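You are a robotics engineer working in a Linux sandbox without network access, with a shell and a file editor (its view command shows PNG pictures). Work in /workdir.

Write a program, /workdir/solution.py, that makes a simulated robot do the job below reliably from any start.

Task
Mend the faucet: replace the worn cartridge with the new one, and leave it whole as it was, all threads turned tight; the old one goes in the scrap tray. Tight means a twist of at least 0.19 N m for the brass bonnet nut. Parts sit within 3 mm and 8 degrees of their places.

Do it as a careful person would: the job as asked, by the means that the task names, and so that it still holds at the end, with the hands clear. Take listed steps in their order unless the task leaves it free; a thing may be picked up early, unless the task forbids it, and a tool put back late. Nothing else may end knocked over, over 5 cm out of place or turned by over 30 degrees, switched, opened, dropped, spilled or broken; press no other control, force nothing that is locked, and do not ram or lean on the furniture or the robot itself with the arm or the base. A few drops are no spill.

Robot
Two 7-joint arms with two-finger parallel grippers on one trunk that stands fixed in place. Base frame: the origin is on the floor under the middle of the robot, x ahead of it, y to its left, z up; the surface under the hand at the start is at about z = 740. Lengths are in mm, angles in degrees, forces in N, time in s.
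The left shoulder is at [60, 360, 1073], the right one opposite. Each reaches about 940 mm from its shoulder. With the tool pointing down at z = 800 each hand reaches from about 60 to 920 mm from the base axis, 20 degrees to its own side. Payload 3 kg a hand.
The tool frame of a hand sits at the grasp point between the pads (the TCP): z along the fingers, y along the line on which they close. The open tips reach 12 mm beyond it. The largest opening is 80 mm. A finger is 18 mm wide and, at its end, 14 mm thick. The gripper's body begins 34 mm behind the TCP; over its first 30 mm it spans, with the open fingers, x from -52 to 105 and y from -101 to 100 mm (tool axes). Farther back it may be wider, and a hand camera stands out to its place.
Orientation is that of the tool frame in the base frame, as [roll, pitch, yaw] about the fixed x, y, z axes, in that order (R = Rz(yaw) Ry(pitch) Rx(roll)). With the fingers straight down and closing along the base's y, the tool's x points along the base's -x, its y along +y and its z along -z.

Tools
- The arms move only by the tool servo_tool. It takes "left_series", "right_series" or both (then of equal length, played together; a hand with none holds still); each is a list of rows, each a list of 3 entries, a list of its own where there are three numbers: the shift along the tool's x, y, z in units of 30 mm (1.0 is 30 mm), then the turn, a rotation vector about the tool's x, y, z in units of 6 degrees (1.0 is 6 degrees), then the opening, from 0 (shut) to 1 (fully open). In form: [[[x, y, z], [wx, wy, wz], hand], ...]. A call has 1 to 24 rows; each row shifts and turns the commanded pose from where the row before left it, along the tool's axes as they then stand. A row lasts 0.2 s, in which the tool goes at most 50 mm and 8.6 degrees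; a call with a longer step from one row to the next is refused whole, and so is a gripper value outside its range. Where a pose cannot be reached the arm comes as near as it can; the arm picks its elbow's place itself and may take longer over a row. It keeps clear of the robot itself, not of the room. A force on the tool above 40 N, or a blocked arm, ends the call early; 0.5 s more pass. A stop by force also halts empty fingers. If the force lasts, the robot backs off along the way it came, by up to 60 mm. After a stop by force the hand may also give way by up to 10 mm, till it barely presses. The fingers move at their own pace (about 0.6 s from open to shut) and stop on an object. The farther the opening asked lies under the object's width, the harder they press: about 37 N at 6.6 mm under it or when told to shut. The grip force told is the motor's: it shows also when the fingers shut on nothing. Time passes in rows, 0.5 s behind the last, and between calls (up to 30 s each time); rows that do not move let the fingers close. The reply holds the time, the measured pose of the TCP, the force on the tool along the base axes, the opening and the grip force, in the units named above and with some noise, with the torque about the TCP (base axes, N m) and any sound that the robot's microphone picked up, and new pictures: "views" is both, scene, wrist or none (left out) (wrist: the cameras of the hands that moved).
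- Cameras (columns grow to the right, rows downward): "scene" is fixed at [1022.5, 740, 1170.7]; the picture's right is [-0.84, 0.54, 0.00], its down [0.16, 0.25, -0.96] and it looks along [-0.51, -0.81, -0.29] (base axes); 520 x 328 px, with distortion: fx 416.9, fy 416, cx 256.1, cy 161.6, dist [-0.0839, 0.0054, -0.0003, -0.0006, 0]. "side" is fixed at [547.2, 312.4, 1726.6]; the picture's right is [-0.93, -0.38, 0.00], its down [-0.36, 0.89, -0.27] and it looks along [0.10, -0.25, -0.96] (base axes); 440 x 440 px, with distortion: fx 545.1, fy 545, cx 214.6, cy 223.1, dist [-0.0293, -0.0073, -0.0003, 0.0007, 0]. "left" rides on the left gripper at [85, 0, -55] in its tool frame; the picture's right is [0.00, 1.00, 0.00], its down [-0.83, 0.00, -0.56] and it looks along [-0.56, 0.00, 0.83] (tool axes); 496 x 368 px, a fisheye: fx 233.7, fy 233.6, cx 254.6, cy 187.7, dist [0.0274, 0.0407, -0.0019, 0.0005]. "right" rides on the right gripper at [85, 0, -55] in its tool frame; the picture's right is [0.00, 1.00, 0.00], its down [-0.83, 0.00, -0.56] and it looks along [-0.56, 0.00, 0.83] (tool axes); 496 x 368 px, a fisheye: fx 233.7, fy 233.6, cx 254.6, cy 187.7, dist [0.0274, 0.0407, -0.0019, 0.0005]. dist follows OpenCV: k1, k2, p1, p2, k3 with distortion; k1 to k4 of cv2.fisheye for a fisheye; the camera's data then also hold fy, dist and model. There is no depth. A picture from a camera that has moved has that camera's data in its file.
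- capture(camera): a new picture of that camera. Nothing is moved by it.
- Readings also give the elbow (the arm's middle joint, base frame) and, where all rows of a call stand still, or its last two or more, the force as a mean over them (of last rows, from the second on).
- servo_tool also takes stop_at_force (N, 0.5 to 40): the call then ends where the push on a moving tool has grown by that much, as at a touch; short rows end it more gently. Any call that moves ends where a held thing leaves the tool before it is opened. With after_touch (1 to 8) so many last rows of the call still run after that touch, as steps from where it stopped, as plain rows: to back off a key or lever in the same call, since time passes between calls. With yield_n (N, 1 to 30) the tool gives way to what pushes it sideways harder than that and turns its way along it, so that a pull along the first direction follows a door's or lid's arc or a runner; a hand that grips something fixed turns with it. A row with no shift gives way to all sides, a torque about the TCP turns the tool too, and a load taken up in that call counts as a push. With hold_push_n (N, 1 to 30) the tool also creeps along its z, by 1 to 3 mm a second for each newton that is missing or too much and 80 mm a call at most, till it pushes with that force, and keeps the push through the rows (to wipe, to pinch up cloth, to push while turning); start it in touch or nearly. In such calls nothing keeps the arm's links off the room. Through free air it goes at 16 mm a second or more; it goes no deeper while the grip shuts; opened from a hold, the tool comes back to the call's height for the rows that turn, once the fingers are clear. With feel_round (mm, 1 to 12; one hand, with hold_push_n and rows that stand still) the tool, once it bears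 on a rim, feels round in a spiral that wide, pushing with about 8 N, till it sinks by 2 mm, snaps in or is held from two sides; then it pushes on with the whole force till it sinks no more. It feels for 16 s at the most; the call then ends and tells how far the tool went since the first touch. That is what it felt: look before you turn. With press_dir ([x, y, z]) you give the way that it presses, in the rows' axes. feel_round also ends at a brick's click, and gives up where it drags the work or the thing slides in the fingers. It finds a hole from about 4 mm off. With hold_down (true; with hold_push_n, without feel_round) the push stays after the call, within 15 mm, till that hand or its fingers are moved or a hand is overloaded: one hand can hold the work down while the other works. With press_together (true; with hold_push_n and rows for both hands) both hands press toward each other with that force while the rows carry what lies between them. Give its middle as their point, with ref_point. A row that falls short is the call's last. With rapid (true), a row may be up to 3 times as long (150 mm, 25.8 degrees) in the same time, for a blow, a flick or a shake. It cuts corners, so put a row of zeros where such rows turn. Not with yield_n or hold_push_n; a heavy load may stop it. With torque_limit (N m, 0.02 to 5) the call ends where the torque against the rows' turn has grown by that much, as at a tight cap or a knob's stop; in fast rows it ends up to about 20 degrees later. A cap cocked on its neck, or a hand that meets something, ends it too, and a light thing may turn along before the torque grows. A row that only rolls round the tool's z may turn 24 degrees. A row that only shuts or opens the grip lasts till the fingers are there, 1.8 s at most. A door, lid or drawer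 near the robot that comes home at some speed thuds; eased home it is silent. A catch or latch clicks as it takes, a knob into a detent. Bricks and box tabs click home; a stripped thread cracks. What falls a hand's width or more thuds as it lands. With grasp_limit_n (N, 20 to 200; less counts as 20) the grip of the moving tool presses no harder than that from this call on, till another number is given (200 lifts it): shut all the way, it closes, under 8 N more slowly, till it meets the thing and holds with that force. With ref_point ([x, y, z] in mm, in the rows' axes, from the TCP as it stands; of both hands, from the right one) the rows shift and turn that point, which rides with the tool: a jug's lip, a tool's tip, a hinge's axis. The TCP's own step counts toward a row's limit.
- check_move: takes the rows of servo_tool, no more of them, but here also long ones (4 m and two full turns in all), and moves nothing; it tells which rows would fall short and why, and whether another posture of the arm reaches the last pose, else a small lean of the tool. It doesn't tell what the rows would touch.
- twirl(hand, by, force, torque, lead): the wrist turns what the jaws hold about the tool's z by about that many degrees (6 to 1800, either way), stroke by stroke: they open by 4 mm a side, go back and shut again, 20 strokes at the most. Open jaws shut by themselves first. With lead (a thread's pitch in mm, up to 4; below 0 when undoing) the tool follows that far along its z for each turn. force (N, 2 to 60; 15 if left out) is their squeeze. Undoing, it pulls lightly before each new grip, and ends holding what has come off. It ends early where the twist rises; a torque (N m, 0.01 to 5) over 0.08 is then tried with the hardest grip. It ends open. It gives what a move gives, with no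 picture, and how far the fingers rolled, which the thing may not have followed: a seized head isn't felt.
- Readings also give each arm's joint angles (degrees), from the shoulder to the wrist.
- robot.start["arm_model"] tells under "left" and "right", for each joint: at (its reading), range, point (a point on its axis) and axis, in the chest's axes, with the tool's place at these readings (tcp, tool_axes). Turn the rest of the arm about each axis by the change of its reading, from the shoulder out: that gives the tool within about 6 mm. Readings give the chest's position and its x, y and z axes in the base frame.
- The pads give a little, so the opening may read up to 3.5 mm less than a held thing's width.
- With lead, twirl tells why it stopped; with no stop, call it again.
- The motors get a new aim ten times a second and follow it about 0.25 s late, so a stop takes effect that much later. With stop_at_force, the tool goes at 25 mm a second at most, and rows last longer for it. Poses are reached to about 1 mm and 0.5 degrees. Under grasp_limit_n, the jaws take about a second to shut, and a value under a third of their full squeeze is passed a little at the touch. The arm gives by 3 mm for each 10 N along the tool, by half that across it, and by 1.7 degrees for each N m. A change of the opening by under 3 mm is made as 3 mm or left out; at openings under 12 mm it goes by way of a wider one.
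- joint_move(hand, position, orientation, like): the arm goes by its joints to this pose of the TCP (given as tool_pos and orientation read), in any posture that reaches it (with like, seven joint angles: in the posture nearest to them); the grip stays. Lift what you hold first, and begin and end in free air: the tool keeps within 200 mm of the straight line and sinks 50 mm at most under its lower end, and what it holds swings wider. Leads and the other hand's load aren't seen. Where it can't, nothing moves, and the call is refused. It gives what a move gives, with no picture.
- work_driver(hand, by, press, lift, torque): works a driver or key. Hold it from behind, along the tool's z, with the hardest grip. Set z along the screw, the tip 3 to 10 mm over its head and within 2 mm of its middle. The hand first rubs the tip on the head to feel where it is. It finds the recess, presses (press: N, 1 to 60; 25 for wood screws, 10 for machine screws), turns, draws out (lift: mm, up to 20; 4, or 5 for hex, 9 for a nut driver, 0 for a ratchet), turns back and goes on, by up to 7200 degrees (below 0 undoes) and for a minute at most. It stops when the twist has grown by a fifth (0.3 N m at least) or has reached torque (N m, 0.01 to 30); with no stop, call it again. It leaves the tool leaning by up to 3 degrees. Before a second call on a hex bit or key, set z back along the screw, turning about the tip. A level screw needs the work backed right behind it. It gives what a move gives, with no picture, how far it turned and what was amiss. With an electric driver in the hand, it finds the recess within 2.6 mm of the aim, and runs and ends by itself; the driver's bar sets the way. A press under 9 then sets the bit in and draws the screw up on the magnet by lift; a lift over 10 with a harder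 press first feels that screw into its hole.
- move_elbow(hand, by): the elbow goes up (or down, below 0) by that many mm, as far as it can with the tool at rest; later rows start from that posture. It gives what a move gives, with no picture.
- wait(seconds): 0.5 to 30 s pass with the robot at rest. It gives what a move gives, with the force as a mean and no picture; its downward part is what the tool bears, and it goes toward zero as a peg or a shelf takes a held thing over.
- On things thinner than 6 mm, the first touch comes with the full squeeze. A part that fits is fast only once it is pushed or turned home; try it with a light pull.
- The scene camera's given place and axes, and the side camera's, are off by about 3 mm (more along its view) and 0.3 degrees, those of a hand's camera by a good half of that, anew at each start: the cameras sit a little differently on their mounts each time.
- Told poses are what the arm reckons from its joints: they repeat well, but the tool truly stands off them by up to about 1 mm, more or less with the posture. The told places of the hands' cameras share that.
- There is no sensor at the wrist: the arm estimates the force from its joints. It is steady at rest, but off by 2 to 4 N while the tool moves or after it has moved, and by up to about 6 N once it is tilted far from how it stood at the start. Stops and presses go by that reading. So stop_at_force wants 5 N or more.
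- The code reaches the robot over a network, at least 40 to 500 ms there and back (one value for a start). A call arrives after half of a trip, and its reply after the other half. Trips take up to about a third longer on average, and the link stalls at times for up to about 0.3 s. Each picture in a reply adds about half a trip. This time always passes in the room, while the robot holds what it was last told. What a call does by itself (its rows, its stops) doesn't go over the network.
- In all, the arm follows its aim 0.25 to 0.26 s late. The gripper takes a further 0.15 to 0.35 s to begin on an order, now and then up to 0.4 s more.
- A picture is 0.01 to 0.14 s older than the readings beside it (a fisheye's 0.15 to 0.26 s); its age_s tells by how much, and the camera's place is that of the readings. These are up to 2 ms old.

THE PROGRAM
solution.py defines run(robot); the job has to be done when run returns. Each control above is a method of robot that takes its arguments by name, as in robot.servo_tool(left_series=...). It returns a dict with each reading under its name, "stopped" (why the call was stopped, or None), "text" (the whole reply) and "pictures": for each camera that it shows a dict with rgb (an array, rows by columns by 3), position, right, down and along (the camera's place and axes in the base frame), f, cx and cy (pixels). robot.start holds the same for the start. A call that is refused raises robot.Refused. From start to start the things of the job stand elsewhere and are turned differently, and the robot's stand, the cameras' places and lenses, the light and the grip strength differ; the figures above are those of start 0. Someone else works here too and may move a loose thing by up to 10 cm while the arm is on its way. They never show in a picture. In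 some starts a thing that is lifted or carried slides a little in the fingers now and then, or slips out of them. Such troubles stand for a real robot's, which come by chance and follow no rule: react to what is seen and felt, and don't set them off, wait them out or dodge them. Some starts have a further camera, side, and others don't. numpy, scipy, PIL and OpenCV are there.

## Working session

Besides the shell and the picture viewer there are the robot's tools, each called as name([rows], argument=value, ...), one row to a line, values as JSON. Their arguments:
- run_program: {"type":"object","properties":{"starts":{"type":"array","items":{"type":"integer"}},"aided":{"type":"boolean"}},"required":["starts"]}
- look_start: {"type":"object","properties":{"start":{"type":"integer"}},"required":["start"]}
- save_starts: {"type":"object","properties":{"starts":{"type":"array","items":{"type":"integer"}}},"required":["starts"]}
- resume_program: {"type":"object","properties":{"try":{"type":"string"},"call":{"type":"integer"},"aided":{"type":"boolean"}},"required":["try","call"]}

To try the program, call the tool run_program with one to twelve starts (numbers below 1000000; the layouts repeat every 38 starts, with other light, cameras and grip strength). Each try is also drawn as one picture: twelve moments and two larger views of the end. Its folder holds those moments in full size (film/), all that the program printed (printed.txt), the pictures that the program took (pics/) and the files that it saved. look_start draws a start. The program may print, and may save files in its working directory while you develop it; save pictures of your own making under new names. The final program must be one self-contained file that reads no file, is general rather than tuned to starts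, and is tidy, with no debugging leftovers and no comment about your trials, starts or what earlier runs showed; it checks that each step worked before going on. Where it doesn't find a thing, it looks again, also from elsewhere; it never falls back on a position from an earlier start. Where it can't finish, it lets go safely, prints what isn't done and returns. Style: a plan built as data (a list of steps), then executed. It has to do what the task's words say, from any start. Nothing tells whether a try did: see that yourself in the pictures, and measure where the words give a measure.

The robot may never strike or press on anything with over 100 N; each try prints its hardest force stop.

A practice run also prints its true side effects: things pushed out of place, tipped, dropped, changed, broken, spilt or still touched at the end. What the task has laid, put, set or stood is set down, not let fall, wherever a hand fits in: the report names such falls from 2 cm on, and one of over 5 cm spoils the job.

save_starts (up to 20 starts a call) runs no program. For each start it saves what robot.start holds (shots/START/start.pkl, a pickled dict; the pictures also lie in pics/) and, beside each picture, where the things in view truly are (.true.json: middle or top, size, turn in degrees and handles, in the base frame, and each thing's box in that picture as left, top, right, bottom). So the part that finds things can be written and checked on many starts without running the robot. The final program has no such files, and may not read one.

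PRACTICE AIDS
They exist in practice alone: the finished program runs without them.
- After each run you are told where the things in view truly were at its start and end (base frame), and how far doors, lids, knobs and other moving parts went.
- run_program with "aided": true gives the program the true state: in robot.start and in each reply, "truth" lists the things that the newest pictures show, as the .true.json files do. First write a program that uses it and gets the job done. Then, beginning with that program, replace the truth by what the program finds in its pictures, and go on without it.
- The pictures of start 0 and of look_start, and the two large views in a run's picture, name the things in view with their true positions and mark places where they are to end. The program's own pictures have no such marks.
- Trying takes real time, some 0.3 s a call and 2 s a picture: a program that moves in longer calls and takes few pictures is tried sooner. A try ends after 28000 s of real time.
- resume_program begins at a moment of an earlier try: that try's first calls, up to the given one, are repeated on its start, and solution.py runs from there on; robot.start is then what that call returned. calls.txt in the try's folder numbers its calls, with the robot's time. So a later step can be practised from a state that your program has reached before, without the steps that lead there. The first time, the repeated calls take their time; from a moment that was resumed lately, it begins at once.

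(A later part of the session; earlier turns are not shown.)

```bash
cd /workdir && sed -n 760,1250p dev/core_v15.py
```

```text
                if "blocked" in stopped:
                    self.lift_elbow()
                self.aim_here()
                raise Mishap(f"the arm was stopped ({stopped})")
            if stopped:
                self.aim_at(start + way * ((self.measured_pose() - start) @ way) / (way @ way + 1e-9))
                if "now the measured one" in stopped:
                    self.reckoned = self.measured()
                return True
        if not loaded:
            self.idle_twists.append(self.reading("torque")[2])
            (pos, axes), (true_pos, true_axes) = self.reckoned, self.measured()
            self.reckoned = (pos + true_pos) / 2, Rotation.from_matrix([axes, true_axes]).mean().as_matrix()
        return False

    def lift_elbow(self):
        """Undoes the elbow's drift to the side."""
        self.reply = self.robot.move_elbow(hand=self.side, by=200)

    def unwind(self):
        """Goes up into the arm's plain posture, if much turning has wound up the shoulder."""
        if abs(self.reading("joint angles")[2]) > 75:
            pos = self.nearest_reachable(at_height(self.pos, HIGH_Z + 50), 30)
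            plain = [-self.sign * float(bearing(pos - self.shoulder)), 30, 0, 95, 0, 55, -45]
            self.reply = self.robot.joint_move(hand=self.side, position=pos.tolist(), like=plain,
                                               orientation=[180, 0, float(wrap(self.mid_heading(pos) + 180))])
            self.aim_here()

    def can_reach(self, pos, heading, lean):
        """Asks the robot whether the hand gets over this pose upright, leans there and comes down."""
        ghost, above = copy(self), at_height(pos, TRAVEL_Z)
        corners = np.array([[*self.pos, self.heading, self.lean], [*above, heading, 0], [*above, heading, lean],
                            [*pos, heading, lean]])
        poses = np.concatenate([np.linspace(a, b, 7)[1:] for a, b in zip(corners, corners[1:])])
        reply = self.robot.check_move(**{f"{self.side}_series": [ghost.row_to(pose) for pose in poses]})
        return "short" not in reply["text"]

    def feel_round(self, push, width):
        """Presses straight down and feels round for a hole."""
        self.servo([[*STILL, self.opening / 80]] * 2, hold_push_n=push, feel_round=width,
                   press_dir=(-UP @ self.reckoned[1]).tolist())
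        self.aim_at(np.array([*self.reading("tool_pos"), self.heading, self.lean]))

    def set_jaws(self, opening):
        """Opens or shuts the jaws, and tells their gap."""
        self.opening = opening
        for _ in range(3):
            self.servo([[*STILL, opening / 80]])
            if not self.reply["stopped"]:
                break
            self.reckoned = self.measured()
        return self.reading("finger_gap")

    def look(self):
        pos, axes = self.measured()
        data = self.robot.capture(camera=self.side)["pictures"][self.side]
        self.body_views.append(data["rgb"][-12:-4:2, 100:400:4])
        offset, *camera_axes = self.camera @ axes.T
        data = {**data, **dict(zip(CAMERA_POSE, [pos + offset, *camera_axes]))}
        return Picture(data, np.concatenate(self.body_views), self.mount)


# ---------------------------------------------------------------- the bench

def jaw_opening(part):
    return part.width + min(1.5 * part.width, 23)


def hand_shape(opening, *others):
    """For each opening, the fingers' boxes and the others."""
    boxes = np.array([*FINGERS, *others], float)
    widening = np.outer(np.arange(len(boxes)) < len(FINGERS), [0, 0, 0.5, 0, 0])
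    return boxes + np.reshape(opening, (-1, 1, 1)) * widening


def upright_shape(part):
    """The hand with an upright part between its open jaws."""
    handle = HANDLE_LENGTH - part.radius if part is LEVER else 0
    return hand_shape(jaw_opening(part), HULL, (-handle, handle, 0, part.radius, part.grip))


@lru_cache(None)
def surface(part):
    """Points all over the part, about its middle."""
    points = [circle(radius, z, 24) for radius, z in dotted(np.array([*part.profile, part.profile[0]]))[:-1]]
    points += [HANDLE + [0, y, z] for y, z in product((-8, 8), (-4, 4)) if part is LEVER]
    return np.concatenate(points) - middle_height(part) * UP


def load_box(part, pose):
    """The box round a part that has this pose in the tool frame."""
    x, y, z = (pose.middle + surface(part) @ pose.axes.T).T
    return x.min(), x.max(), np.abs(y).max(), 0, z.max()


def judge_grips(part, middles, axes):
    """For poses of a fallen part in the tool frame: its width, and the cost, lean and height of letting it down.

    It costs least where the part falls onto its foot, more where it comes to lie on its side.
    """
    points, leans = middles[:, None] + surface(part) @ np.swapaxes(axes, 1, 2), np.arange(-56.0, 41.0, 2.0)
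    x, y, z = np.moveaxis(points, 2, 0)
    width = 2 * np.where((np.abs(x) < 11) & (z < 14), np.abs(y), 0).max(1)
    vertical = tool_axes(0.0, leans)[:, 2].T
    heights, tilts = -(points @ vertical).min(1), np.degrees(np.arccos(np.clip(axes[:, :, 2] @ vertical, -1, 1)))
    costs = np.where(tilts < part.rights, np.maximum(tilts - part.rights / 3, 0) / 3, 25 + np.abs(tilts - 85) / 3)
    costs += heights + middles @ vertical - extent(part, middle_height(part), tilts) + np.abs(leans) / 40
    costs[(heights < hand_extent(leans)) | (z.min(1) < -30)[:, None] | (width > 76)[:, None]] = np.inf
    each, best = np.arange(len(costs)), costs.argmin(1)
    return np.column_stack([width, costs[each, best], leans[best], heights[each, best]])


def top_points(part):
    """The top of a part, as points in its own frame."""
    if part.width < part.radius:
        return np.concatenate([circle(part.radius, 38), circle(12, 49), circle(6.5, part.height)])
    handle = np.linspace([30, 0, part.height], [HANDLE_LENGTH, 0, part.height], 8 if part is LEVER else 0)
    return np.concatenate([circle(part.radius, part.height), circle(part.radius / 2, part.height, 4),
                           handle + [0, 8, 0], handle - [0, 8, 0]])


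class Bench:
    """Knows what stands where, and chooses hand poses that keep clear of it."""

    def __init__(self, arm, faucet, tray, pictures):
        self.arm, self.faucet, self.tray = arm, faucet, tray
        self.spots, self.room, self.inland = find_free_bench(pictures, faucet.foot)
        self.leaflet = find_leaflet(pictures, faucet.foot)
        self.places = {part: self.seat(part) for part in (LEVER, DOME, NUT, RING, WORN)}
        self.failed = []  # the headings of grasps that came to nothing

    def seat(self, part):
        return Place(at_height(self.faucet.foot, part.seat), self.faucet.yaw)

    def on_faucet(self, part):
        return part in self.places and span(self.places[part].foot - self.faucet.foot) < 15

    def in_tray(self, part):
        return part in self.places and inside(self.places[part].foot, self.tray, TRAY_HALF)

    def level(self, points):
        """The points on the bench, the tray's floor or the faucet's plate under these."""
        on_plate, in_tray = inside(points, self.faucet, PLATE_HALF), inside(points, self.tray, TRAY_HALF)
        z = np.select([on_plate, in_tray], [PLATE_Z, TRAY_Z], BENCH_Z)
        return points * [1, 1, 0] + z[..., None] * UP

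    def read_map(self, values, points):
        """What a map of the bench says at these points."""
        x, y, _ = np.moveaxis(points - self.spots[0, 0], -1, 0) / span(self.spots[0, 1] - self.spots[0, 0])
        return map_coordinates(values, [y, x], order=1, mode="nearest")

    def ground(self, part, centre, half, pitch, but=()):
        """Points around centre on which the part could rest within reach."""
        points = self.level(grid(centre, half, pitch))
        others = [self.faucet.foot, *but] + [place.foot for other, place in self.places.items() if other is not part]
        vacant = np.all([span(points - foot) > 30 for foot in others], 0)
        if self.leaflet:
            point, normal = self.leaflet
            vacant &= (points - point) @ normal > -20
        return points[vacant & (self.read_map(self.inland, points) > -40) & (self.arm.spare_reach(points) > -130)]

    def off_leaflet(self, pos):
        """The position, raised till the hand can turn there clear of the leaflet."""
        if not self.leaflet:
            return pos
        point, normal = self.leaflet
        return at_height(pos, np.clip(pos[2] + (95 - (pos - point) @ normal) / normal[2], pos[2], HIGH_Z))

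    def follow(self, picture):
        """Notes where the loose things in the picture stand; tells whether one has moved."""
        moved = False
        score, tray = find_tray([picture], self.tray.foot, 130)
        if score > max(find_tray([picture], self.tray.foot, 3, [self.tray.yaw])[0] + 0.1, 0.6):
            moved, self.tray = True, tray
        for part, place in self.places.items():
            if self.on_faucet(part) or not picture.shows(place.foot):
                continue
            score, foot = find_standing(picture, part, grid(place.foot, 6, 1.0))
            if score < FOUND:
                needed = min(max(score, 0.1) + FOUND, SURE)
                score, foot = find_standing(picture, part, self.ground(part, place.foot, 130, 1.5))
                if score < needed:
                    continue
            shifted = span(foot - place.foot) > (6 if score > SURE else 10)
            self.places[part] = Place(foot, None if shifted and part.jaw_step > 15 else place.yaw)
            moved |= shifted
        return moved

    def obstacles(self, but, steep):
        """Points on all that a hand could meet; one that leans steeply does not get under the spout."""
        ridge = SPOUT_RADIUS * np.array([[0, -1, 0], [0, -0.7, 0.7], [0, 0, 1], [0, 0.7, 0.7], [0, 1, 0]])
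        spout = placed((dotted(SPOUT)[:, None] + ridge).reshape(-1, 3), self.faucet)
        tops = [placed(np.concatenate([circle(28, MOUTH_Z), rectangle(PLATE_HALF, PLATE_Z)]), self.faucet),
                placed(rectangle(TRAY_HALF - 2, TRAY_HEIGHT), self.tray)]
        tops += [placed(top_points(part), Place(place.foot, place.yaw or 0.0))
                 for part, place in self.places.items() if part is not but]
        tops = np.concatenate(tops + [spout] * steep)
        points = np.concatenate([tops - depth * UP for depth in (0, 30, 60)] + [spout] * (not steep))
        return points[points[:, 2] > BENCH_Z]

    def clearance(self, part, shape, tcp, heading, lean, obstacles):
        """The least room around the shape on its way down to each pose, and in the camera's view of the part."""
        axes, shape = tool_axes(heading, lean), np.broadcast_to(shape, (len(tcp), *shape.shape[1:]))

        def room(x, y, z, back, front, half, rounding, end):
            x, y = np.maximum(back - x, x - front), np.abs(y) - half
            aside = np.hypot(np.maximum(x, 0), np.maximum(y, 0)) + np.minimum(np.maximum(x, y), 0)
            return np.maximum(aside - rounding, z - end).min(1)

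        def least_room(tcp, axes, shape):
            local = np.moveaxis((obstacles - tcp[:, None]) @ axes, 2, 0)
            in_view = np.maximum(room(*local, 0, 45, 0, part.radius, part.grip - 28) + 12, 4)
            return np.min([room(*local, *box) for box in np.moveaxis(shape, 0, 2)[..., None]] + [in_view], 0)

        least = in_batches(least_room, tcp, axes, shape, size=1000)
        if self.leaflet:
            point, normal = self.leaflet
            x, y, z = (normal @ axes).T
            for back, front, half, rounding, end in [*np.moveaxis(shape, 0, 2), (0, 0, 0, 110, -200)]:
                nearest = np.minimum(back * x, front * x) - half * np.abs(y) - rounding * np.hypot(x, y) + end * z
                least = np.minimum(least, (tcp - point) @ normal + nearest)
        return least

    def best_pose(self, part, shape, tcp, heading, lean, merit, wanted, least=-5):
        """Of these poses the one that is reached, has the room wanted and has the most merit."""
        arm = self.arm
        turn, axes = arm.wrist_turn(tcp, heading), tool_axes(heading, lean)
        above = tcp + way_up(heading, lean) * (TRAVEL_Z - tcp[:, 2:])
        spare = np.minimum(arm.spare_reach(tcp, axes), arm.spare_reach(above, axes))
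        spare = np.where(np.abs(lean) > STEEP, np.minimum(spare, arm.spare_reach(above)), spare)
        folded = 380 + 1.5 * np.abs(lean) - span(tcp - WRIST * axes[:, :, 2] - arm.shoulder)
        merit = merit - np.abs(turn) / 100 + np.minimum(spare, 15) / 3 - np.maximum(folded, 0) / 7
        tips = tcp + np.multiply.outer([1, -1], (shape[:, 0, 2:3] - 6) * axes[:, :, 1])
        merit -= np.maximum(14 - self.read_map(self.room, tips).min(0), 0) * (tcp[:, 2] < BENCH_Z + 42)
        usable = (np.abs(turn) <= WRIST_PLAY) & (spare > 0) & np.isfinite(merit)
        if not usable.any():
            raise Mishap(f"there is no place for the {part.name} within reach")
        heading, room = arm.mid_heading(tcp) + turn, np.full(len(tcp), -np.inf)
        shape = np.broadcast_to(shape, (len(tcp), *shape.shape[1:]))
        for steep in (False, True):
            some = usable & ((np.abs(lean) > STEEP) == steep)
            if some.any():
                poses = tcp[some], heading[some], lean[some]
                room[some] = self.clearance(part, shape[some], *poses, self.obstacles(part, steep))
        merit = np.where(room > least, merit + np.minimum(room, wanted) + 3 * np.minimum(room - 3, 0), -np.inf)
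        while np.isfinite(merit.max()):
            best = merit.argmax()
            if abs(lean[best]) < STEEP or arm.can_reach(tcp[best], heading[best], 1.08 * lean[best]):
                return tcp[best], heading[best], lean[best]
            alike = (np.abs(heading - heading[best]) < 20) & (lean / lean[best] > 0.9) & (span(tcp - tcp[best]) < 80)
            merit[alike] = -np.inf
        raise Mishap(f"there is no room for the hand with the {part.name}")

    def lowest_way(self, hold, poses):
        """From each row of ever higher poses, the lowest that leaves room round the hand and its upright load."""
        part, axes = hold.part, tool_axes(0.0) @ upright_axes(0.0, -hold.pitch)
        load = Pose(axes @ (hold.offset + middle_height(part) * UP), axes @ upright_axes(hold.yaw))
        shape, every = hand_shape(hold.width, *BODY, load_box(part, load)), poses.reshape(-1, 5)
        room = self.clearance(part, shape, every[:, :3], *every[:, 3:].T, self.obstacles(part, False))
        tight = room.reshape(poses.shape[:2])[:, :-1] < 20
        lowest = (tight * np.arange(1, poses.shape[1])).max(1)
        return poses[np.arange(len(poses)), maximum_filter1d(lowest, 3)]

    def fits(self, turn):
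        """Whether the wrist can put a part on the faucet when the hand's heading is that far from the part's yaw."""
        return np.abs(self.arm.wrist_turn(self.faucet.foot, self.faucet.yaw + turn)) <= WRIST_PLAY

    def shunned(self, heading):
        return sum(np.abs(wrap(heading - failed)) < 40 for failed in self.failed)

    def grasp_pose(self, part):
        """A pose that grips the part, if possible so that it can go straight onto the faucet."""
        foot, yaw = self.places[part]
        turn, skew, lean = np.array(list(product(np.arange(0.0, 360.0, part.jaw_step),
                                                 range(-part.skew, part.skew + 1, 8), range(-24, 25, 8)))).T
        tcp = foot + part.grip * UP + np.abs(lean)[:, None] * UP * (part is RING) / 6
        heading = yaw + turn + skew
        merit = 8 * self.fits(turn) - 9 * self.shunned(heading) - np.abs(skew) / 4 - np.abs(lean) / 2
        return self.best_pose(part, hand_shape(jaw_opening(part), *BODY), tcp, heading, lean, merit, 15, 2)

    def hemmed_in(self, part):
        """Whether the part's usual grips have no room, or the best of them has been tried in vain."""
        try:
            return self.shunned(self.grasp_pose(part)[1]) > 0
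        except Mishap:
            return True

    def lying_grasp(self, part, pose):
        """A pose that grips a fallen part so that it can be turned toward upright, or at least moved; and its catch."""
        spots = np.outer([*part.waists, middle_height(part)], UP)
        if part is LEVER and pose.axes[2, 2] > UPRIGHT:  # its handle and the top of its cap may be free
            spots[:2] = HANDLE[6], 20 * UP
        heading, lean, spot, back = np.array(list(product(range(0, 360, 6), range(-56, 41, 4), range(3), (3, 7, 11)))).T
        axes = tool_axes(heading, lean)
        held = np.swapaxes(axes, 1, 2) @ pose.axes
        middles = back[:, None] * UP - np.einsum("nij,nj->ni", held, spots[spot] - middle_height(part) * UP)
        tcp = pose.middle - np.einsum("nij,nj->ni", axes, middles)
        width, cost, *letting_down = in_batches(lambda *poses: judge_grips(part, *poses), middles, held, size=200).T
        askew = np.sin(2 * np.arcsin(np.clip(held[:, 1, 2], -1, 1)))  # the jaws meet neither its wall nor its ends
        cost += 0.7 * np.maximum(width - np.where(spots[spot, 0], 0, 2 * part.radius), 0) + 25 * askew ** 2
        cost += 4 * (back.max() - back) * held[:, 1, 2] ** 2  # a pad on one of its ends must not get into the hole
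        cost += back + np.abs(lean) / 20 + 9 * self.shunned(heading)
        cost[tcp[:, 2] < self.level(pose.middle)[2] + hand_extent(lean)] = np.inf
        grasp = self.best_pose(part, hand_shape(np.minimum(width + 16, 80), *BODY), tcp, heading, lean, -cost, 10)
        turned = np.abs(wrap(heading - grasp[1])) + np.abs(lean - grasp[2])
        best = np.argmin(np.linalg.norm(tcp - grasp[0], axis=1) + turned)
        return grasp, Catch(part, Pose(middles[best], held[best]), *(a[best] for a in letting_down), width[best])

    def way_out(self, part, pose, hand):
        """The level shift that takes a part from under the spout, to the side that the hand is on."""
        points = np.vstack([pose.middle + surface(part) @ pose.axes.T, hand])
        u, v, z = ((points - self.faucet.foot) @ upright_axes(self.faucet.yaw)).T
        side, margin = np.sign(v[-1]), SPOUT_RADIUS + 4
        low = (u > SPOUT[0, 0]) & (u < SPOUT[-1, 0] + margin) & (z < SPOUT[1, 2])
        if not (np.abs(v[low]) < margin).any():
            return np.zeros(3)
        return side * (margin - (side * v[low]).min()) * along(self.faucet.yaw + 90)

    def free_spots(self, radius):
        """Spots near the faucet with that much free bench round them, and their merit, which falls near its edge."""
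        away = span(self.spots - self.faucet.foot)
        apart = np.min([span(self.spots - place.foot) for place in self.places.values()], 0, initial=90)
        merit = 7 * np.sqrt(np.clip(self.room - radius, 0, 40)) + np.minimum(self.inland, 160) / 3
        merit += apart / 2 - away / 12
        free = (self.room > radius + 10) & (away > 100) & (away < 300) & ~inside(self.spots, self.tray, TRAY_HALF)
        return self.spots[free], merit[free]

    def regrasp_merit(self, part, shape, tcp, heading, lean):
        """How well the hand comes back to each pose once a cartridge stands in the tray."""
        in_tray = placed(rectangle(TRAY_HALF - 25, TRAY_Z - BENCH_Z + WORN.height, 5), self.tray)
        obstacles = np.concatenate([self.obstacles(part, abs(lean) > STEEP)] + [in_tray] * (not self.in_tray(WORN)))
        room = self.clearance(part, shape, tcp, heading, np.full(len(tcp), lean), obstacles)
        spare = self.arm.spare_reach(tcp, tool_axes(heading, lean))
        play = WRIST_PLAY - np.abs(self.arm.wrist_turn(tcp, heading))
        return 2 * np.minimum(room - 12, 0) + np.minimum(spare - 10, 0) + 3 * np.minimum(play - 5, 0)

    def parking_pose(self, hold):
        """A pose that stands the held part on free bench, where it can be gripped again as the faucet needs it."""
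        part, shape = hold.part, upright_shape(hold.part)
        regrip = next((turn for turn in range(0, 360, max(part.jaw_step, 90)) if self.fits(turn - hold.yaw)), 0)
        spots, merit = self.free_spots(part.radius)
        spot, turn = (a.ravel() for a in np.meshgrid(range(len(spots)), np.arange(-180.0, 180.0, 30.0)))
        heading = self.arm.heading + turn
        merit = merit[spot] - np.abs(turn) / 60
        merit += self.regrasp_merit(part, shape, spots[spot] + part.grip * UP, heading + regrip, 0.0)
        tcp = spots[spot] - upright_axes(heading) @ hold.offset
        return self.best_pose(part, shape, tcp, heading, np.full(len(tcp), hold.pitch), merit, 28)

    def tipping_pose(self, catch):
        """A pose on free bench at which to let down a part that was gripped lying."""
        part, (middle, axes) = catch.part, catch.pose
        spots, merit = self.free_spots(middle_height(part) + 5)
        spot, heading = (a.ravel() for a in np.meshgrid(range(len(spots)), np.arange(0.0, 360.0, 20.0)))
        tcp, merit = spots[spot] + catch.height * UP - tool_axes(heading, catch.lean) @ middle * [1, 1, 0], merit[spot]
        top, again = tool_axes(0.0, catch.lean) @ axes[:, 2], (heading, 0.0)
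        if top[2] < np.cos(np.radians(part.rights)):  # it will lie, and the next grip leans toward its top
            again = (heading + bearing(top), -45.0) if top[0] > 0 else (heading + bearing(-top), 28.0)
        merit += self.regrasp_merit(part, hand_shape(2 * part.radius + 16, HULL), tcp, *again)
        points = (middle + surface(part)[::7] @ axes.T) @ np.swapaxes(tool_axes(heading, catch.lean), 1, 2)
        merit += np.minimum(self.read_map(self.inland, tcp[:, None] + points).min(1), 80)  # it may roll
        merit -= 25 * self.shunned(heading)
        shape = hand_shape(catch.width + 12, HULL, load_box(part, catch.pose))
        return self.best_pose(part, shape, tcp, heading, np.full(len(tcp), catch.lean), merit, 20)

    def tray_pose(self, hold):
        """A pose that stands the held part in the tray, leaning where that is needed to reach it."""
        u, v, heading, lean = np.array(list(product(range(-28, 29, 7), range(-16, 17, 8), range(0, 360, 20),
                                                    range(-24, 25, 6))), float).T
        tilt = lean - hold.pitch
        feet = placed(np.column_stack([u, v, TRAY_Z - BENCH_Z + 17 * np.abs(np.sin(np.radians(tilt)))]), self.tray)
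        tcp = feet - upright_axes(heading, tilt) @ hold.offset
        merit = -np.abs(tilt) / 2 - np.hypot(u, v) / 10
        return self.best_pose(hold.part, upright_shape(hold.part), tcp, heading, lean, merit, 12)


# ---------------------------------------------------------------- the job

class Job:
    def __init__(self, robot):
        self.arms = [Arm(robot, side) for side in ("right", "left")]
        self.start_pictures = [Picture(data, data["rgb"]) for data in robot.start["pictures"].values()]
        self.arm = self.bench = self.hold = None
        self.missing = {}  # parts that have to be looked for, and where they were last

    # moving

    def go(self, *pose, **options):
        """Moves the working hand, slowly if it has a load, and checks that it keeps that."""
        if self.hold:
            options.setdefault("step", CARRY_STEP)
        stopped = self.arm.move(*pose, **options)
        if self.hold and not self.jaws_hold(self.hold):
            raise Mishap(f"the {self.hold.part.name} slipped out of the jaws")
        return stopped

    def jaws_hold(self, hold):
        return -2.5 < self.arm.reading("finger_gap") - hold.width < 4.5

    def over(self, z, pose=None):
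        """The point at that height on the line along which the hand comes down to a pose."""
        tcp, heading, lean = pose or (self.arm.pos, self.arm.heading, self.arm.lean)
        on_faucet = span(tcp - self.bench.faucet.foot) < 25
        return tcp + (UP if on_faucet else way_up(heading, lean)) * (z - tcp[2])

    def rise(self):
        if self.arm.pos[2] < TRAVEL_Z - 1:
            self.go(self.over(TRAVEL_Z))
        if abs(self.arm.lean) > STEEP:
            self.go(lean=0.0)

    def carry(self, pose):
        """Takes an upright part over a pose by the way that is lowest for longest, so that a slip does least harm."""
        arm, heights = self.arm, np.linspace(CARRY_Z + self.hold.part.grip, TRAVEL_Z, 24)
        here, swing = (arm.pos, arm.heading, arm.lean), arm.mid_heading(pose[0]) - arm.mid_heading(arm.pos)
        turning_first, turning_last = (arm.pos, pose[1] - swing, arm.lean), (pose[0], arm.heading + swing, pose[2])
        ways = []
        for corners in ([here, pose], [here, turning_first, pose], [here, turning_last, pose]):
            levels = np.array([[[*self.over(z, corner), *corner[1:]] for z in heights] for corner in corners])
            poses = arm.within_reach(way_through(levels, 0.9 * CARRY_STEP, TURN_STEP))
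            ways.append(way_through(self.bench.lowest_way(self.hold, poses), CARRY_STEP, TURN_STEP))
        *via, end = min(ways, key=lambda way: np.sum((way[:, 2] - heights[0] + 30) ** 2))
        self.go(end[:3], *end[3:], via=via, rest=1)

    def travel(self, pose):
        """Goes over a pose, and leans far only there."""
        if isinstance(self.hold, Hold):
            return self.carry(pose)
        self.rise()
        if abs(pose[2]) > STEEP:
            self.go(self.over(TRAVEL_Z, pose), pose[1], 0.0)
        self.go(self.over(TRAVEL_Z, pose), *pose[1:], rest=1)

    def feel_way(self, pos, step=4.0):
        """Goes gently toward pos; tells whether something stopped the hand before it."""
        return self.go(pos, step=step, loaded=True, stop_at_force=7)

    def come_down(self, pose, z):
        """Comes down toward a pose as far as that height, which has to be free."""
        quick = GUARD_Z + (self.hold.part.grip if self.hold else 12)
        if self.arm.pos[2] > quick + 5:
            self.go(self.over(max(quick, z), pose))
        for _ in range(2):
            if z >= quick or not (self.feel_way(self.over(z, pose)) or self.arm.held_up()):
                return
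        raise Mishap("something is in the way of the hand")

    def look_from(self, pos, turn):
        pos = self.arm.nearest_reachable(pos, np.interp(pos[2], [TRAVEL_Z, TRAVEL_Z + 60], [2, 20]))
        self.go(pos, self.arm.mid_heading(pos) + turn, 0.0, rest=2)
        return self.arm.look()

    def sweep(self, turns):
        """The wrist turns in the order that begins nearest to where the wrist is."""
        now = self.arm.heading - self.arm.mid_heading(self.arm.pos)
        return turns if abs(turns[0] - now) < abs(turns[-1] - now) else turns[::-1]

    def hover(self, choose):
        """Goes over the pose that choose gives, and chooses anew if things have been moved."""
        if not isinstance(self.hold, Hold):
            self.rise()
        for _ in range(5):
            pose = choose()
            self.travel(pose)
            picture = self.arm.look()
            if not self.bench.follow(picture):
                return pose, picture
        raise Mishap("the things on the bench keep moving")

    # finding

    def choose_arm(self, effort):
        """Makes the arm with the least effort the working one, and takes the other out of the way."""
        self.arm, idle = sorted(self.arms, key=effort)
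        idle.move(at_height(idle.pos, max(idle.pos[2], 1100)))
        aside = at_height(idle.shoulder + [420, 0, 0], IDLE_Z)
        idle.move(aside, idle.mid_heading(aside))
        self.go(at_height(self.arm.pos, max(self.arm.pos[2], HIGH_Z)))

    def survey(self):
        centre = rough_tray(self.start_pictures)
        self.choose_arm(lambda arm: span(centre - arm.shoulder) + 30 * arm.sign)
        for shift in [np.zeros(3), *circle(150, 0, 4)]:
            pictures = [self.look_from(at_height(centre + shift, HIGH_Z), turn) for turn in self.sweep((-120, 0, 120))]
            score, faucet = find_faucet(pictures, centre + shift)
            if score > 0.06:
                break
        else:
            raise Unseen("the faucet is not to be seen")
        tray = find_tray(pictures, centre, 200)[1]
        self.choose_arm(lambda arm: max(span(faucet.foot - arm.shoulder) + 60, span(tray.foot - arm.shoulder))
                        + 2 * max(CRAMPED - span(faucet.foot - arm.shoulder), 0))
```

```bash
cd /workdir && sed -n 1250,1740p dev/core_v15.py
```

```text
                        + 2 * max(CRAMPED - span(faucet.foot - arm.shoulder), 0))
        close = [self.look_from(at_height(faucet.foot, HIGH_Z), self.sweep((-130, 130))[0])]
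        close += [self.look_from(at_height(faucet.foot, TRAVEL_Z), turn) for turn in self.sweep(range(-130, 131, 52))]
        faucet, self.arm.mount = measure_faucet(close, faucet)
        self.bench = Bench(self.arm, faucet, tray, pictures + close)
        ground = self.bench.ground(NEW, faucet.foot, 330, 2.0)
        score, foot = max((find_standing(picture, NEW, ground) for picture in close), key=lambda top: top[0])
        if score > SURE:
            self.bench.places[NEW] = Place(foot, None)
        else:
            self.missing[NEW] = faucet

    def look_round(self, centre, z, back):
        """Pictures from four sides, with the hand that far back from centre."""
        self.rise()
        self.arm.unwind()
        middle = self.arm.mid_heading(centre)
        return [self.look_from(self.bench.off_leaflet(at_height(centre, z) - back * along(middle + turn)), turn)
                for turn in self.sweep((-135, -45, 45, 135))]

    def locate(self, part):
        """The pose of a missing part: looks where it was last, then from higher up and from all round."""
        bench, last, refuted, likely = self.bench, self.missing[part].foot, [], []
        seat, tilts = bench.seat(part).foot, [0, 18, 90, 162, 180] + [109] * (part.width < part.radius)
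        perches = np.concatenate([grid(seat + z * UP, 12, 3.0).reshape(-1, 3) for z in range(0, 50, 3)])
        needed = FOUND + 0.05 * len(bench.failed)

        def find(pictures, centre, half):
            ground = bench.ground(part, centre, half, 3.0, refuted)
            tops = [find_lying([picture.behind(bench.faucet) for picture in pictures], part, ground, tilts)]
            if span(seat - centre) < half and all(span(seat - guess) > 20 for guess in refuted):
                tops.append(find_lying(pictures, part, perches, range(0, 61, 15)))
            score, pose = max(tops, key=lambda top: top[0])
            if part is RING and pose and inside(pose.middle, bench.tray, TRAY_HALF + 15):
                score *= 0.7  # the tray's red corners look much like it
            return score, pose

        score, pose = find(self.look_round(last, TRAVEL_Z, 45), last, 120)
        if score > needed and span(pose.middle - last) < 50:
            return pose
        for centre in [last, *(bench.faucet.foot + circle(150, 0, 4))]:
            pictures = None
            for _ in range(3):
                if score > GLIMPSED:
                    guess = pose.middle
                    score, pose = find(self.look_round(guess, TRAVEL_Z, 45), guess, 50)
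                    if score > needed:
                        return pose
                    if score > LIKELY:
                        likely.append((score, pose))
                    refuted.append(guess)
                pictures = pictures or self.look_round(centre, HIGH_Z, 0)
                score, pose = find(pictures, centre, 240)
                if score < GLIMPSED:
                    break
        if not likely:
            raise Unseen(f"the {part.name} is not to be seen")
        return max(likely, key=lambda top: top[0] - span(top[1].middle - last) / 3000)[1]

    def lose(self, part, why):
        self.missing[part] = self.bench.places.pop(part)
        raise Mishap(f"the {part.name} {why}")

    def sight(self, part, picture, half=8):
        """Where exactly the part's foot is, if the picture shows the part at its place."""
        place = self.bench.places[part]
        score, foot = find_standing(picture, part, grid(place.foot, half, 0.7))
        if score < FOUND or span(foot - place.foot) > half + 1:
            return None
        if not self.bench.on_faucet(part):
            self.bench.places[part] = Place(foot, place.yaw)
        return foot

    def confirm(self, part, half):
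        """Checks that the part under the hand stands within half of its place."""
        if self.sight(part, self.arm.look(), half) is None:
            self.lose(part, "is not where it should be")

    def read_yaw(self, part):
        """Finds out from above which way the lever or a cartridge is turned."""
        read, places = dot_scores if part is LEVER else rib_scores, self.bench.places
        for _ in range(3):
            before, scores = places[part].foot, []
            for picture in self.look_round(before, TRAVEL_Z, 0):
                self.bench.follow(picture)
                foot = self.sight(part, picture)
                if foot is not None:
                    scores.append(read(picture, foot, np.eye(3)))
            if not scores:
                self.lose(part, "is not where it should be")
            if span(places[part].foot - before) < 10:
                break
        places[part] = places[part]._replace(yaw=peak_yaw(sum(scores)))

    def inspect(self, picture):
        """Measures how the held part sits in the jaws; tells whether it shows near where it should."""
        part, (tcp, axes) = self.hold.part, self.arm.measured()
        score, offset, pitch = find_held(picture, self.hold, tcp, axes)
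        if score < FOUND:
            return False
        part_axes = axes * [-1, 1, -1] @ upright_axes(0.0, -pitch)
        dots = dot_scores(picture, tcp + part_axes @ offset, part_axes) if part is LEVER else 0
        yaw = peak_yaw(dots) - self.arm.heading if np.any(dots) else self.hold.yaw
        self.hold = self.hold._replace(offset=offset, pitch=pitch, yaw=yaw)
        return True

    # handling

    def grip(self, part):
        """Shuts the jaws on the part at whose place the hand is."""
        yaw = self.bench.places[part].yaw - self.arm.heading
        if part.jaw_step == 90:  # the jaws turn a square stem into line
            yaw = 90 * np.round(yaw / 90)
        hold = Hold(part, -part.grip * UP, self.arm.lean, yaw, part.width)
        self.arm.set_jaws(0)
        if not self.jaws_hold(hold):
            self.arm.set_jaws(jaw_opening(part))
            self.lose(part, "did not come between the jaws")
        del self.bench.places[part]
        self.hold = hold

    def release(self, foot=None):
        """Opens the jaws on the held part, which stands on that foot or else on the faucet."""
        foot = at_height(self.bench.faucet.foot, self.held_foot()[2]) if foot is None else foot
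        hold, self.hold = self.hold, None
        self.bench.places[hold.part] = Place(foot, self.arm.heading + hold.yaw)
        self.arm.set_jaws(hold.width + 16)

    def held_foot(self):
        tcp, axes = self.arm.measured()
        return tcp + axes * [-1, 1, -1] @ upright_axes(0.0, -self.hold.pitch) @ self.hold.offset

    def draw_out(self, part, pose):
        """Slides a part that was just gripped from under the spout, if it lay there."""
        way = self.bench.way_out(part, pose, self.arm.pos - 70 * self.arm.reckoned[1][:, 2])
        if way.any():
            self.go(self.arm.pos + 3 * UP)
            self.feel_way(self.arm.pos + way)

    def reach_into_faucet(self, part, heading):
        """Brings the open jaws round a part that is on the faucet."""
        arm, foot = self.arm, self.bench.places[part].foot
        self.rise()
        arm.opening = jaw_opening(part)
        self.go(at_height(foot, TRAVEL_Z), arm.mid_heading(foot), 0.0, turn=8.2)
        arm.lift_elbow()
        self.go(None, heading, turn=16)
        self.come_down((foot, heading, 0.0), foot[2] + part.grip + 6)
        self.go(foot + part.grip * UP)

    def take_from_faucet(self, part):
        arm, (foot, yaw) = self.arm, self.bench.places[part]
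        turns = arm.wrist_turn(foot, yaw + np.arange(0.0, 360.0, part.jaw_step))
        self.reach_into_faucet(part, arm.mid_heading(foot) + turns[np.abs(turns).argmin()])
        self.grip(part)
        self.go(arm.pos + 14 * UP, step=1.5, loaded=True)

    def take_from_bench(self, part):
        arm, bench = self.arm, self.bench

        def choose():
            for shifts_left in (2, 1, 0):
                if bench.places[part].yaw is None:
                    self.read_yaw(part)
                if not shifts_left or not bench.hemmed_in(part):
                    arm.opening = jaw_opening(part)
                    return bench.grasp_pose(part)
                self.shift(part)

        for _ in range(4):
            (tcp, heading, lean), _ = self.hover(choose)
            self.come_down((tcp, heading, lean), bench.places[part].foot[2] + part.height + 26)
            if not bench.follow(arm.look()):
                break
        else:
            raise Mishap("the things on the bench keep moving")
        place = bench.places[part]
        pose = at_height(place.foot, tcp[2]), heading, lean
        bench.failed.append(heading)
        self.go(self.over(arm.pos[2], pose))
        self.come_down(pose, tcp[2])
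        self.grip(part)
        bench.failed.clear()
        self.draw_out(part, standing(part, place))

    def take(self, part):
        """Has the part in the jaws, free to be carried off."""
        if self.hold and self.hold.part is not part:
            self.set_down(self.bench.parking_pose)
        if not self.hold:
            if self.bench.places[part].yaw is None and self.bench.on_faucet(part):
                self.read_yaw(part)
            if not self.bench.on_faucet(part):
                self.take_from_bench(part)
            elif part is NUT:
                self.unscrew(part)
            else:
                self.take_from_faucet(part)

    def set_down(self, choose):
        """Stands the held part where choose says, and checks that it stays there."""
        part = self.hold.part
        for _ in range(3):
            before = self.hold
            pose, picture = self.hover(lambda: choose(self.hold))
            seen = self.inspect(picture)
            if seen and max(abs(self.hold.pitch - before.pitch), np.linalg.norm(self.hold.offset - before.offset)) < 3:
                break
        self.come_down(pose, pose[0][2] + (6 if seen else 30))
        if not self.feel_way(self.over(pose[0][2] - 9, pose), step=2.0):
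            self.bench.room[span(self.bench.spots - pose[0]) < 50] = 0
            raise Mishap(f"nothing bears the {part.name} there")
        self.release(self.bench.level(self.held_foot()))
        self.go(self.over(self.arm.pos[2] + 50), rest=1)
        self.confirm(part, 12)

    def start_afresh(self, part):
        """Stands the held part on the bench, where its yaw will be read anew."""
        self.set_down(self.bench.parking_pose)
        self.bench.places[part] = self.bench.places[part]._replace(yaw=None)

    def bring_to_faucet(self, part):
        """Holds the part upright over the faucet, turned as it has to go in."""
        arm, faucet = self.arm, self.bench.faucet
        for attempt in range(6):
            self.take(part)
            turn = arm.wrist_turn(faucet.foot, faucet.yaw - self.hold.yaw)
            if part.jaw_step == 15:
                turn = np.clip(turn, -WRIST_PLAY, WRIST_PLAY)
            heading = arm.mid_heading(faucet.foot) + turn
            tcp = faucet.foot - upright_axes(heading) @ self.hold.offset
            spare = arm.spare_reach(at_height(tcp, part.seat + part.grip), tool_axes(heading, self.hold.pitch))
            if part.jaw_step == 90 and arm.reading("finger_gap") > part.width + 0.8:  # the jaws have its stem's corners
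                self.start_afresh(part)
                continue
            if abs(turn) > WRIST_PLAY + 5 or abs(self.hold.pitch) > (9 if attempt < 2 else STEEP) or spare < -1:
                self.set_down(self.bench.parking_pose)
                continue
            self.carry((tcp, heading, self.hold.pitch))
            if not self.inspect(arm.look()):
                self.set_down(self.bench.parking_pose)
                continue
            skew = wrap(faucet.yaw - self.hold.yaw - heading) * (part.jaw_step > 15)
            if abs(skew) < 8 and abs(self.hold.pitch - arm.lean) < 3:
                self.go(None, heading + skew, self.hold.pitch)
                return
        raise Mishap(f"the {part.name} does not stay straight in the jaws")

    def lower_onto_faucet(self, part):
        """Lowers the part till it rests near its seat, feeling round where it catches."""
        arm = self.arm
        self.bring_to_faucet(part)

        def tcp_for(foot_z):
            return at_height(self.bench.faucet.foot, foot_z) - upright_axes(arm.heading) @ self.hold.offset

        self.go(at_height(tcp_for(0), arm.pos[2]))
        self.feel_way(tcp_for(part.entry + 4))
        for width in (3, 5):
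            self.go(tcp_for(part.entry + 3))
            self.feel_way(tcp_for(part.seat - 6), step=2.5)
            if self.held_foot()[2] > part.seat + part.slack:
                arm.feel_round(8, width)
                self.feel_way(at_height(arm.pos, tcp_for(part.seat - 6)[2]), step=2.5)
            if self.held_foot()[2] < part.seat + part.slack:
                return
            self.go(at_height(arm.pos, tcp_for(part.entry + 6)[2]), step=5.0)
        if part.jaw_step > 15:
            self.start_afresh(part)
        raise Mishap(f"the {part.name} does not go onto the faucet")

    def push_home(self, part):
        """Pushes the held part down, harder each time, till it is in its seat; the dome snaps in there."""
        for force, step in ((part.push, 1.2), (FIRM_PUSH, 1.5), (FIRM_PUSH, 3.0)):
            self.go(self.arm.pos - (part.slack + force / 2) * UP, step=step, loaded=True, stop_at_force=force)
            home = self.held_foot()[2] < part.seat + 2.2
            if home and (part is not DOME or "snap" in self.arm.reply["text"]):
                return
        if not home:
            raise Mishap(f"the {part.name} does not go home")

    def check_seated(self, part):
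        """Lets go of the part on the faucet, and checks from above that it sits in its seat."""
        if self.hold:
            self.release()
        self.bench.places[part] = Place(self.bench.seat(part).foot, self.bench.places[part].yaw)
        self.go(at_height(self.arm.pos, min(self.arm.pos[2] + 50, TRAVEL_Z)), rest=1)
        self.confirm(part, 2.5)

    def tip(self, part, pose):
        """Grips a fallen part, turns it toward upright as far as the bench allows and lets it down."""
        arm, bench = self.arm, self.bench
        grasp, catch = bench.lying_grasp(part, pose)
        bench.failed.append(grasp[1])
        arm.opening = opening = min(catch.width + 16, 80)
        self.travel(grasp)
        self.come_down(grasp, grasp[0][2])
        gap = arm.set_jaws(0)
        if abs(gap - catch.width) > 7:
            arm.set_jaws(opening)
        else:
            self.hold = catch._replace(width=gap)
            bench.failed.clear()
            self.draw_out(part, pose)
            self.let_down()

    def let_down(self):
        """Lets a part that was gripped lying settle on free bench."""
        pose = self.hover(lambda: self.bench.tipping_pose(self.hold))[0]
        self.bench.failed.append(pose[1])
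        self.come_down(pose, pose[0][2] + 6)
        self.feel_way(pose[0] - 5 * UP, step=1.5)
        self.bench.failed.clear()
        hold, self.hold = self.hold, None
        self.missing[hold.part] = Place(self.arm.pos, 0.0)
        self.arm.set_jaws(min(hold.width + 12, 80))
        self.go(rest=5)
        self.go(self.arm.pos - 50 * self.arm.reckoned[1][:, 2], step=4.0, rest=4)

    def stand_up(self, part):
        """Finds a missing part, and tips it over till it stands on its foot."""
        for _ in range(8):
            middle, axes = pose = self.locate(part)
            self.missing[part] = self.missing[part]._replace(foot=middle)
            if (abs(axes[2, 2]) if part is RING else axes[2, 2]) > UPRIGHT:
                foot = middle - middle_height(part) * UP
                foot[2] = next((z for z in (BENCH_Z, TRAY_Z, PLATE_Z) if abs(z - foot[2]) < 2.5), foot[2])
                last_yaw = self.missing.pop(part).yaw
                self.bench.places[part] = Place(foot, None if part.jaw_step > 15 else last_yaw)
                return
            self.tip(part, pose)
        raise Mishap(f"the {part.name} does not stand up")

    def shift(self, part):
        """Moves a part that is hemmed in to free bench, by another grip than its usual one."""
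        self.missing[part] = place = self.bench.places.pop(part)
        self.tip(part, standing(part, place))
        self.stand_up(part)

    # the steps

    def free_hand(self):
        """Lets go of a part that has slipped, was gripped lying or sits on the faucet."""
        hold = self.hold
        if hold and not self.jaws_hold(hold):
            yaw = self.arm.heading + hold.yaw if isinstance(hold, Hold) else 0.0
            self.missing[hold.part], self.hold = Place(self.arm.pos, yaw), None
            self.arm.set_jaws(80)
        elif isinstance(hold, Catch):
            self.let_down()
        elif hold and span(self.held_foot() - self.bench.faucet.foot) < 15 and self.held_foot()[2] < hold.part.entry:
            self.release()

    def recover(self):
        """Has every part that was lost standing again."""
        self.free_hand()
        for part in list(self.missing):
            self.stand_up(part)

    def lay_aside(self, part):
        if self.hold or self.bench.on_faucet(part):
            self.take(part)
            self.set_down(self.bench.parking_pose)

    def scrap(self, part):
        self.take(part)
        self.set_down(self.bench.tray_pose)

    def fit(self, part):
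        self.lower_onto_faucet(part)
        if part.push:
            self.push_home(part)
        self.check_seated(part)

    def regrip(self, part, heading):
        """Turns the open jaws round the nut to that heading, and takes it again."""
        tcp = self.bench.places[part].foot + part.grip * UP
        self.go(tcp + 2 * UP, heading, turn=22)
        self.go(tcp)
        self.grip(part)

    def unscrew(self, part):
        """Turns the nut back stroke by stroke, till a light pull lifts it."""
        arm = self.arm
        middle = arm.mid_heading(self.bench.faucet.foot)
        self.reach_into_faucet(part, middle - 125)
        self.grip(part)
        for _ in range(10):
            self.go(arm.pos + 1.5 * UP, loaded=True)
            self.go(None, middle + 125, turn=16, loaded=True, torque_limit=1.0)
            height = arm.reading("tool_pos")[2]
            self.go(arm.pos + 4.5 * UP, step=1.5, rest=1, loaded=True)
            if arm.reading("tool_pos")[2] > height + 2.5:
                return
            self.go(arm.pos - 5 * UP, loaded=True)
            self.release()
            self.regrip(part, middle - 125)
        raise Mishap("the nut does not come off")

    def ease_tight(self, last_heading):
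        """Turns on in small steps while the nut resists; tells whether it took the full twist or all the jaws give."""
        twists = []
        while self.arm.heading > last_heading and (len(twists) < 3 or np.mean(twists[-4:]) > FREE_TWIST):
            self.go(None, self.arm.heading - 1.5, rest=1, loaded=True)
            twists.append(self.arm.twist())
            pushed_aside = span(self.arm.reading("wrist_force")) > 18  # the jaws ride over its corners
            if twists[-1] > FULL_TWIST or np.sum(np.array(twists) > TIGHT) > (5 if pushed_aside else 30):
                return True
        return False

    def tighten(self, part):
        """Screws the nut down stroke by stroke, till letting go shows that it took enough twist."""
        arm = self.arm
        middle = arm.mid_heading(self.bench.faucet.foot)
        if not self.bench.on_faucet(part):
            self.put_on(part)
        self.reach_into_faucet(part, middle + 125)
        self.grip(part)
        for _ in range(10):
            self.go(arm.pos - 1.5 * UP, loaded=True)
            full = False
            while arm.heading > middle - 120 and not full:
                resisted = self.go(None, max(arm.heading - 130, middle - 125), turn=5.5, loaded=True, torque_limit=0.2)
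                full = resisted and self.ease_tight(middle - WRIST_PLAY)
            twist = arm.twist()
            self.release()
            if full and twist - arm.twist() > TIGHT:
                return self.check_seated(part)
            self.regrip(part, middle + 125)
        raise Mishap("the nut does not get tight")

    def put_on(self, part):
        self.lower_onto_faucet(part)
        self.release()

    def withdraw(self):
        self.rise()
        self.go(self.arm.nearest_reachable(at_height(self.arm.pos, HIGH_Z), 30))

    def let_go_safely(self):
        self.free_hand()
        if self.hold:
            self.set_down(self.bench.parking_pose)
        if self.bench:
            self.withdraw()


PLAN = [
    ("find the faucet, the tray and the new cartridge", Job.survey),
    ("take off the lever", Job.lay_aside, LEVER),
    ("take off the dome", Job.lay_aside, DOME),
    ("unscrew the nut", Job.lay_aside, NUT),
    ("take off the ring", Job.lay_aside, RING),
    ("put the worn cartridge in the tray", Job.scrap, WORN),
    ("push in the new cartridge", Job.fit, NEW),
    ("put the ring back", Job.fit, RING),
    ("put the nut back", Job.put_on, NUT),
    ("tighten the nut", Job.tighten, NUT),
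    ("push the dome back on", Job.fit, DOME),
    ("push the lever back on", Job.fit, LEVER),
    ("take the hand away", Job.withdraw),
]


def carry_out(job, robot, words, step, *parts):
    """Tries a step till it works or patience runs out; tells whether it worked."""
    patience = 7
    while patience > 0:
        try:
            job.recover()
            step(job, *parts)
            return True
        except (Mishap, robot.Refused) as mishap:
            print(f"While trying to {words}: {mishap}.")
            patience -= 3 if isinstance(mishap, Unseen) else 1
    return False


def run(robot):
    job = Job(robot)
    for index, entry in enumerate(PLAN):
        if not carry_out(job, robot, *entry):
            try:
                job.let_go_safely()
            except (Mishap, robot.Refused) as mishap:
                print(f"While letting go: {mishap}.")
            print("Not done:", "; ".join(words for words, *_ in PLAN[index:]) + ".")
            return
    print("The faucet is mended.")
```

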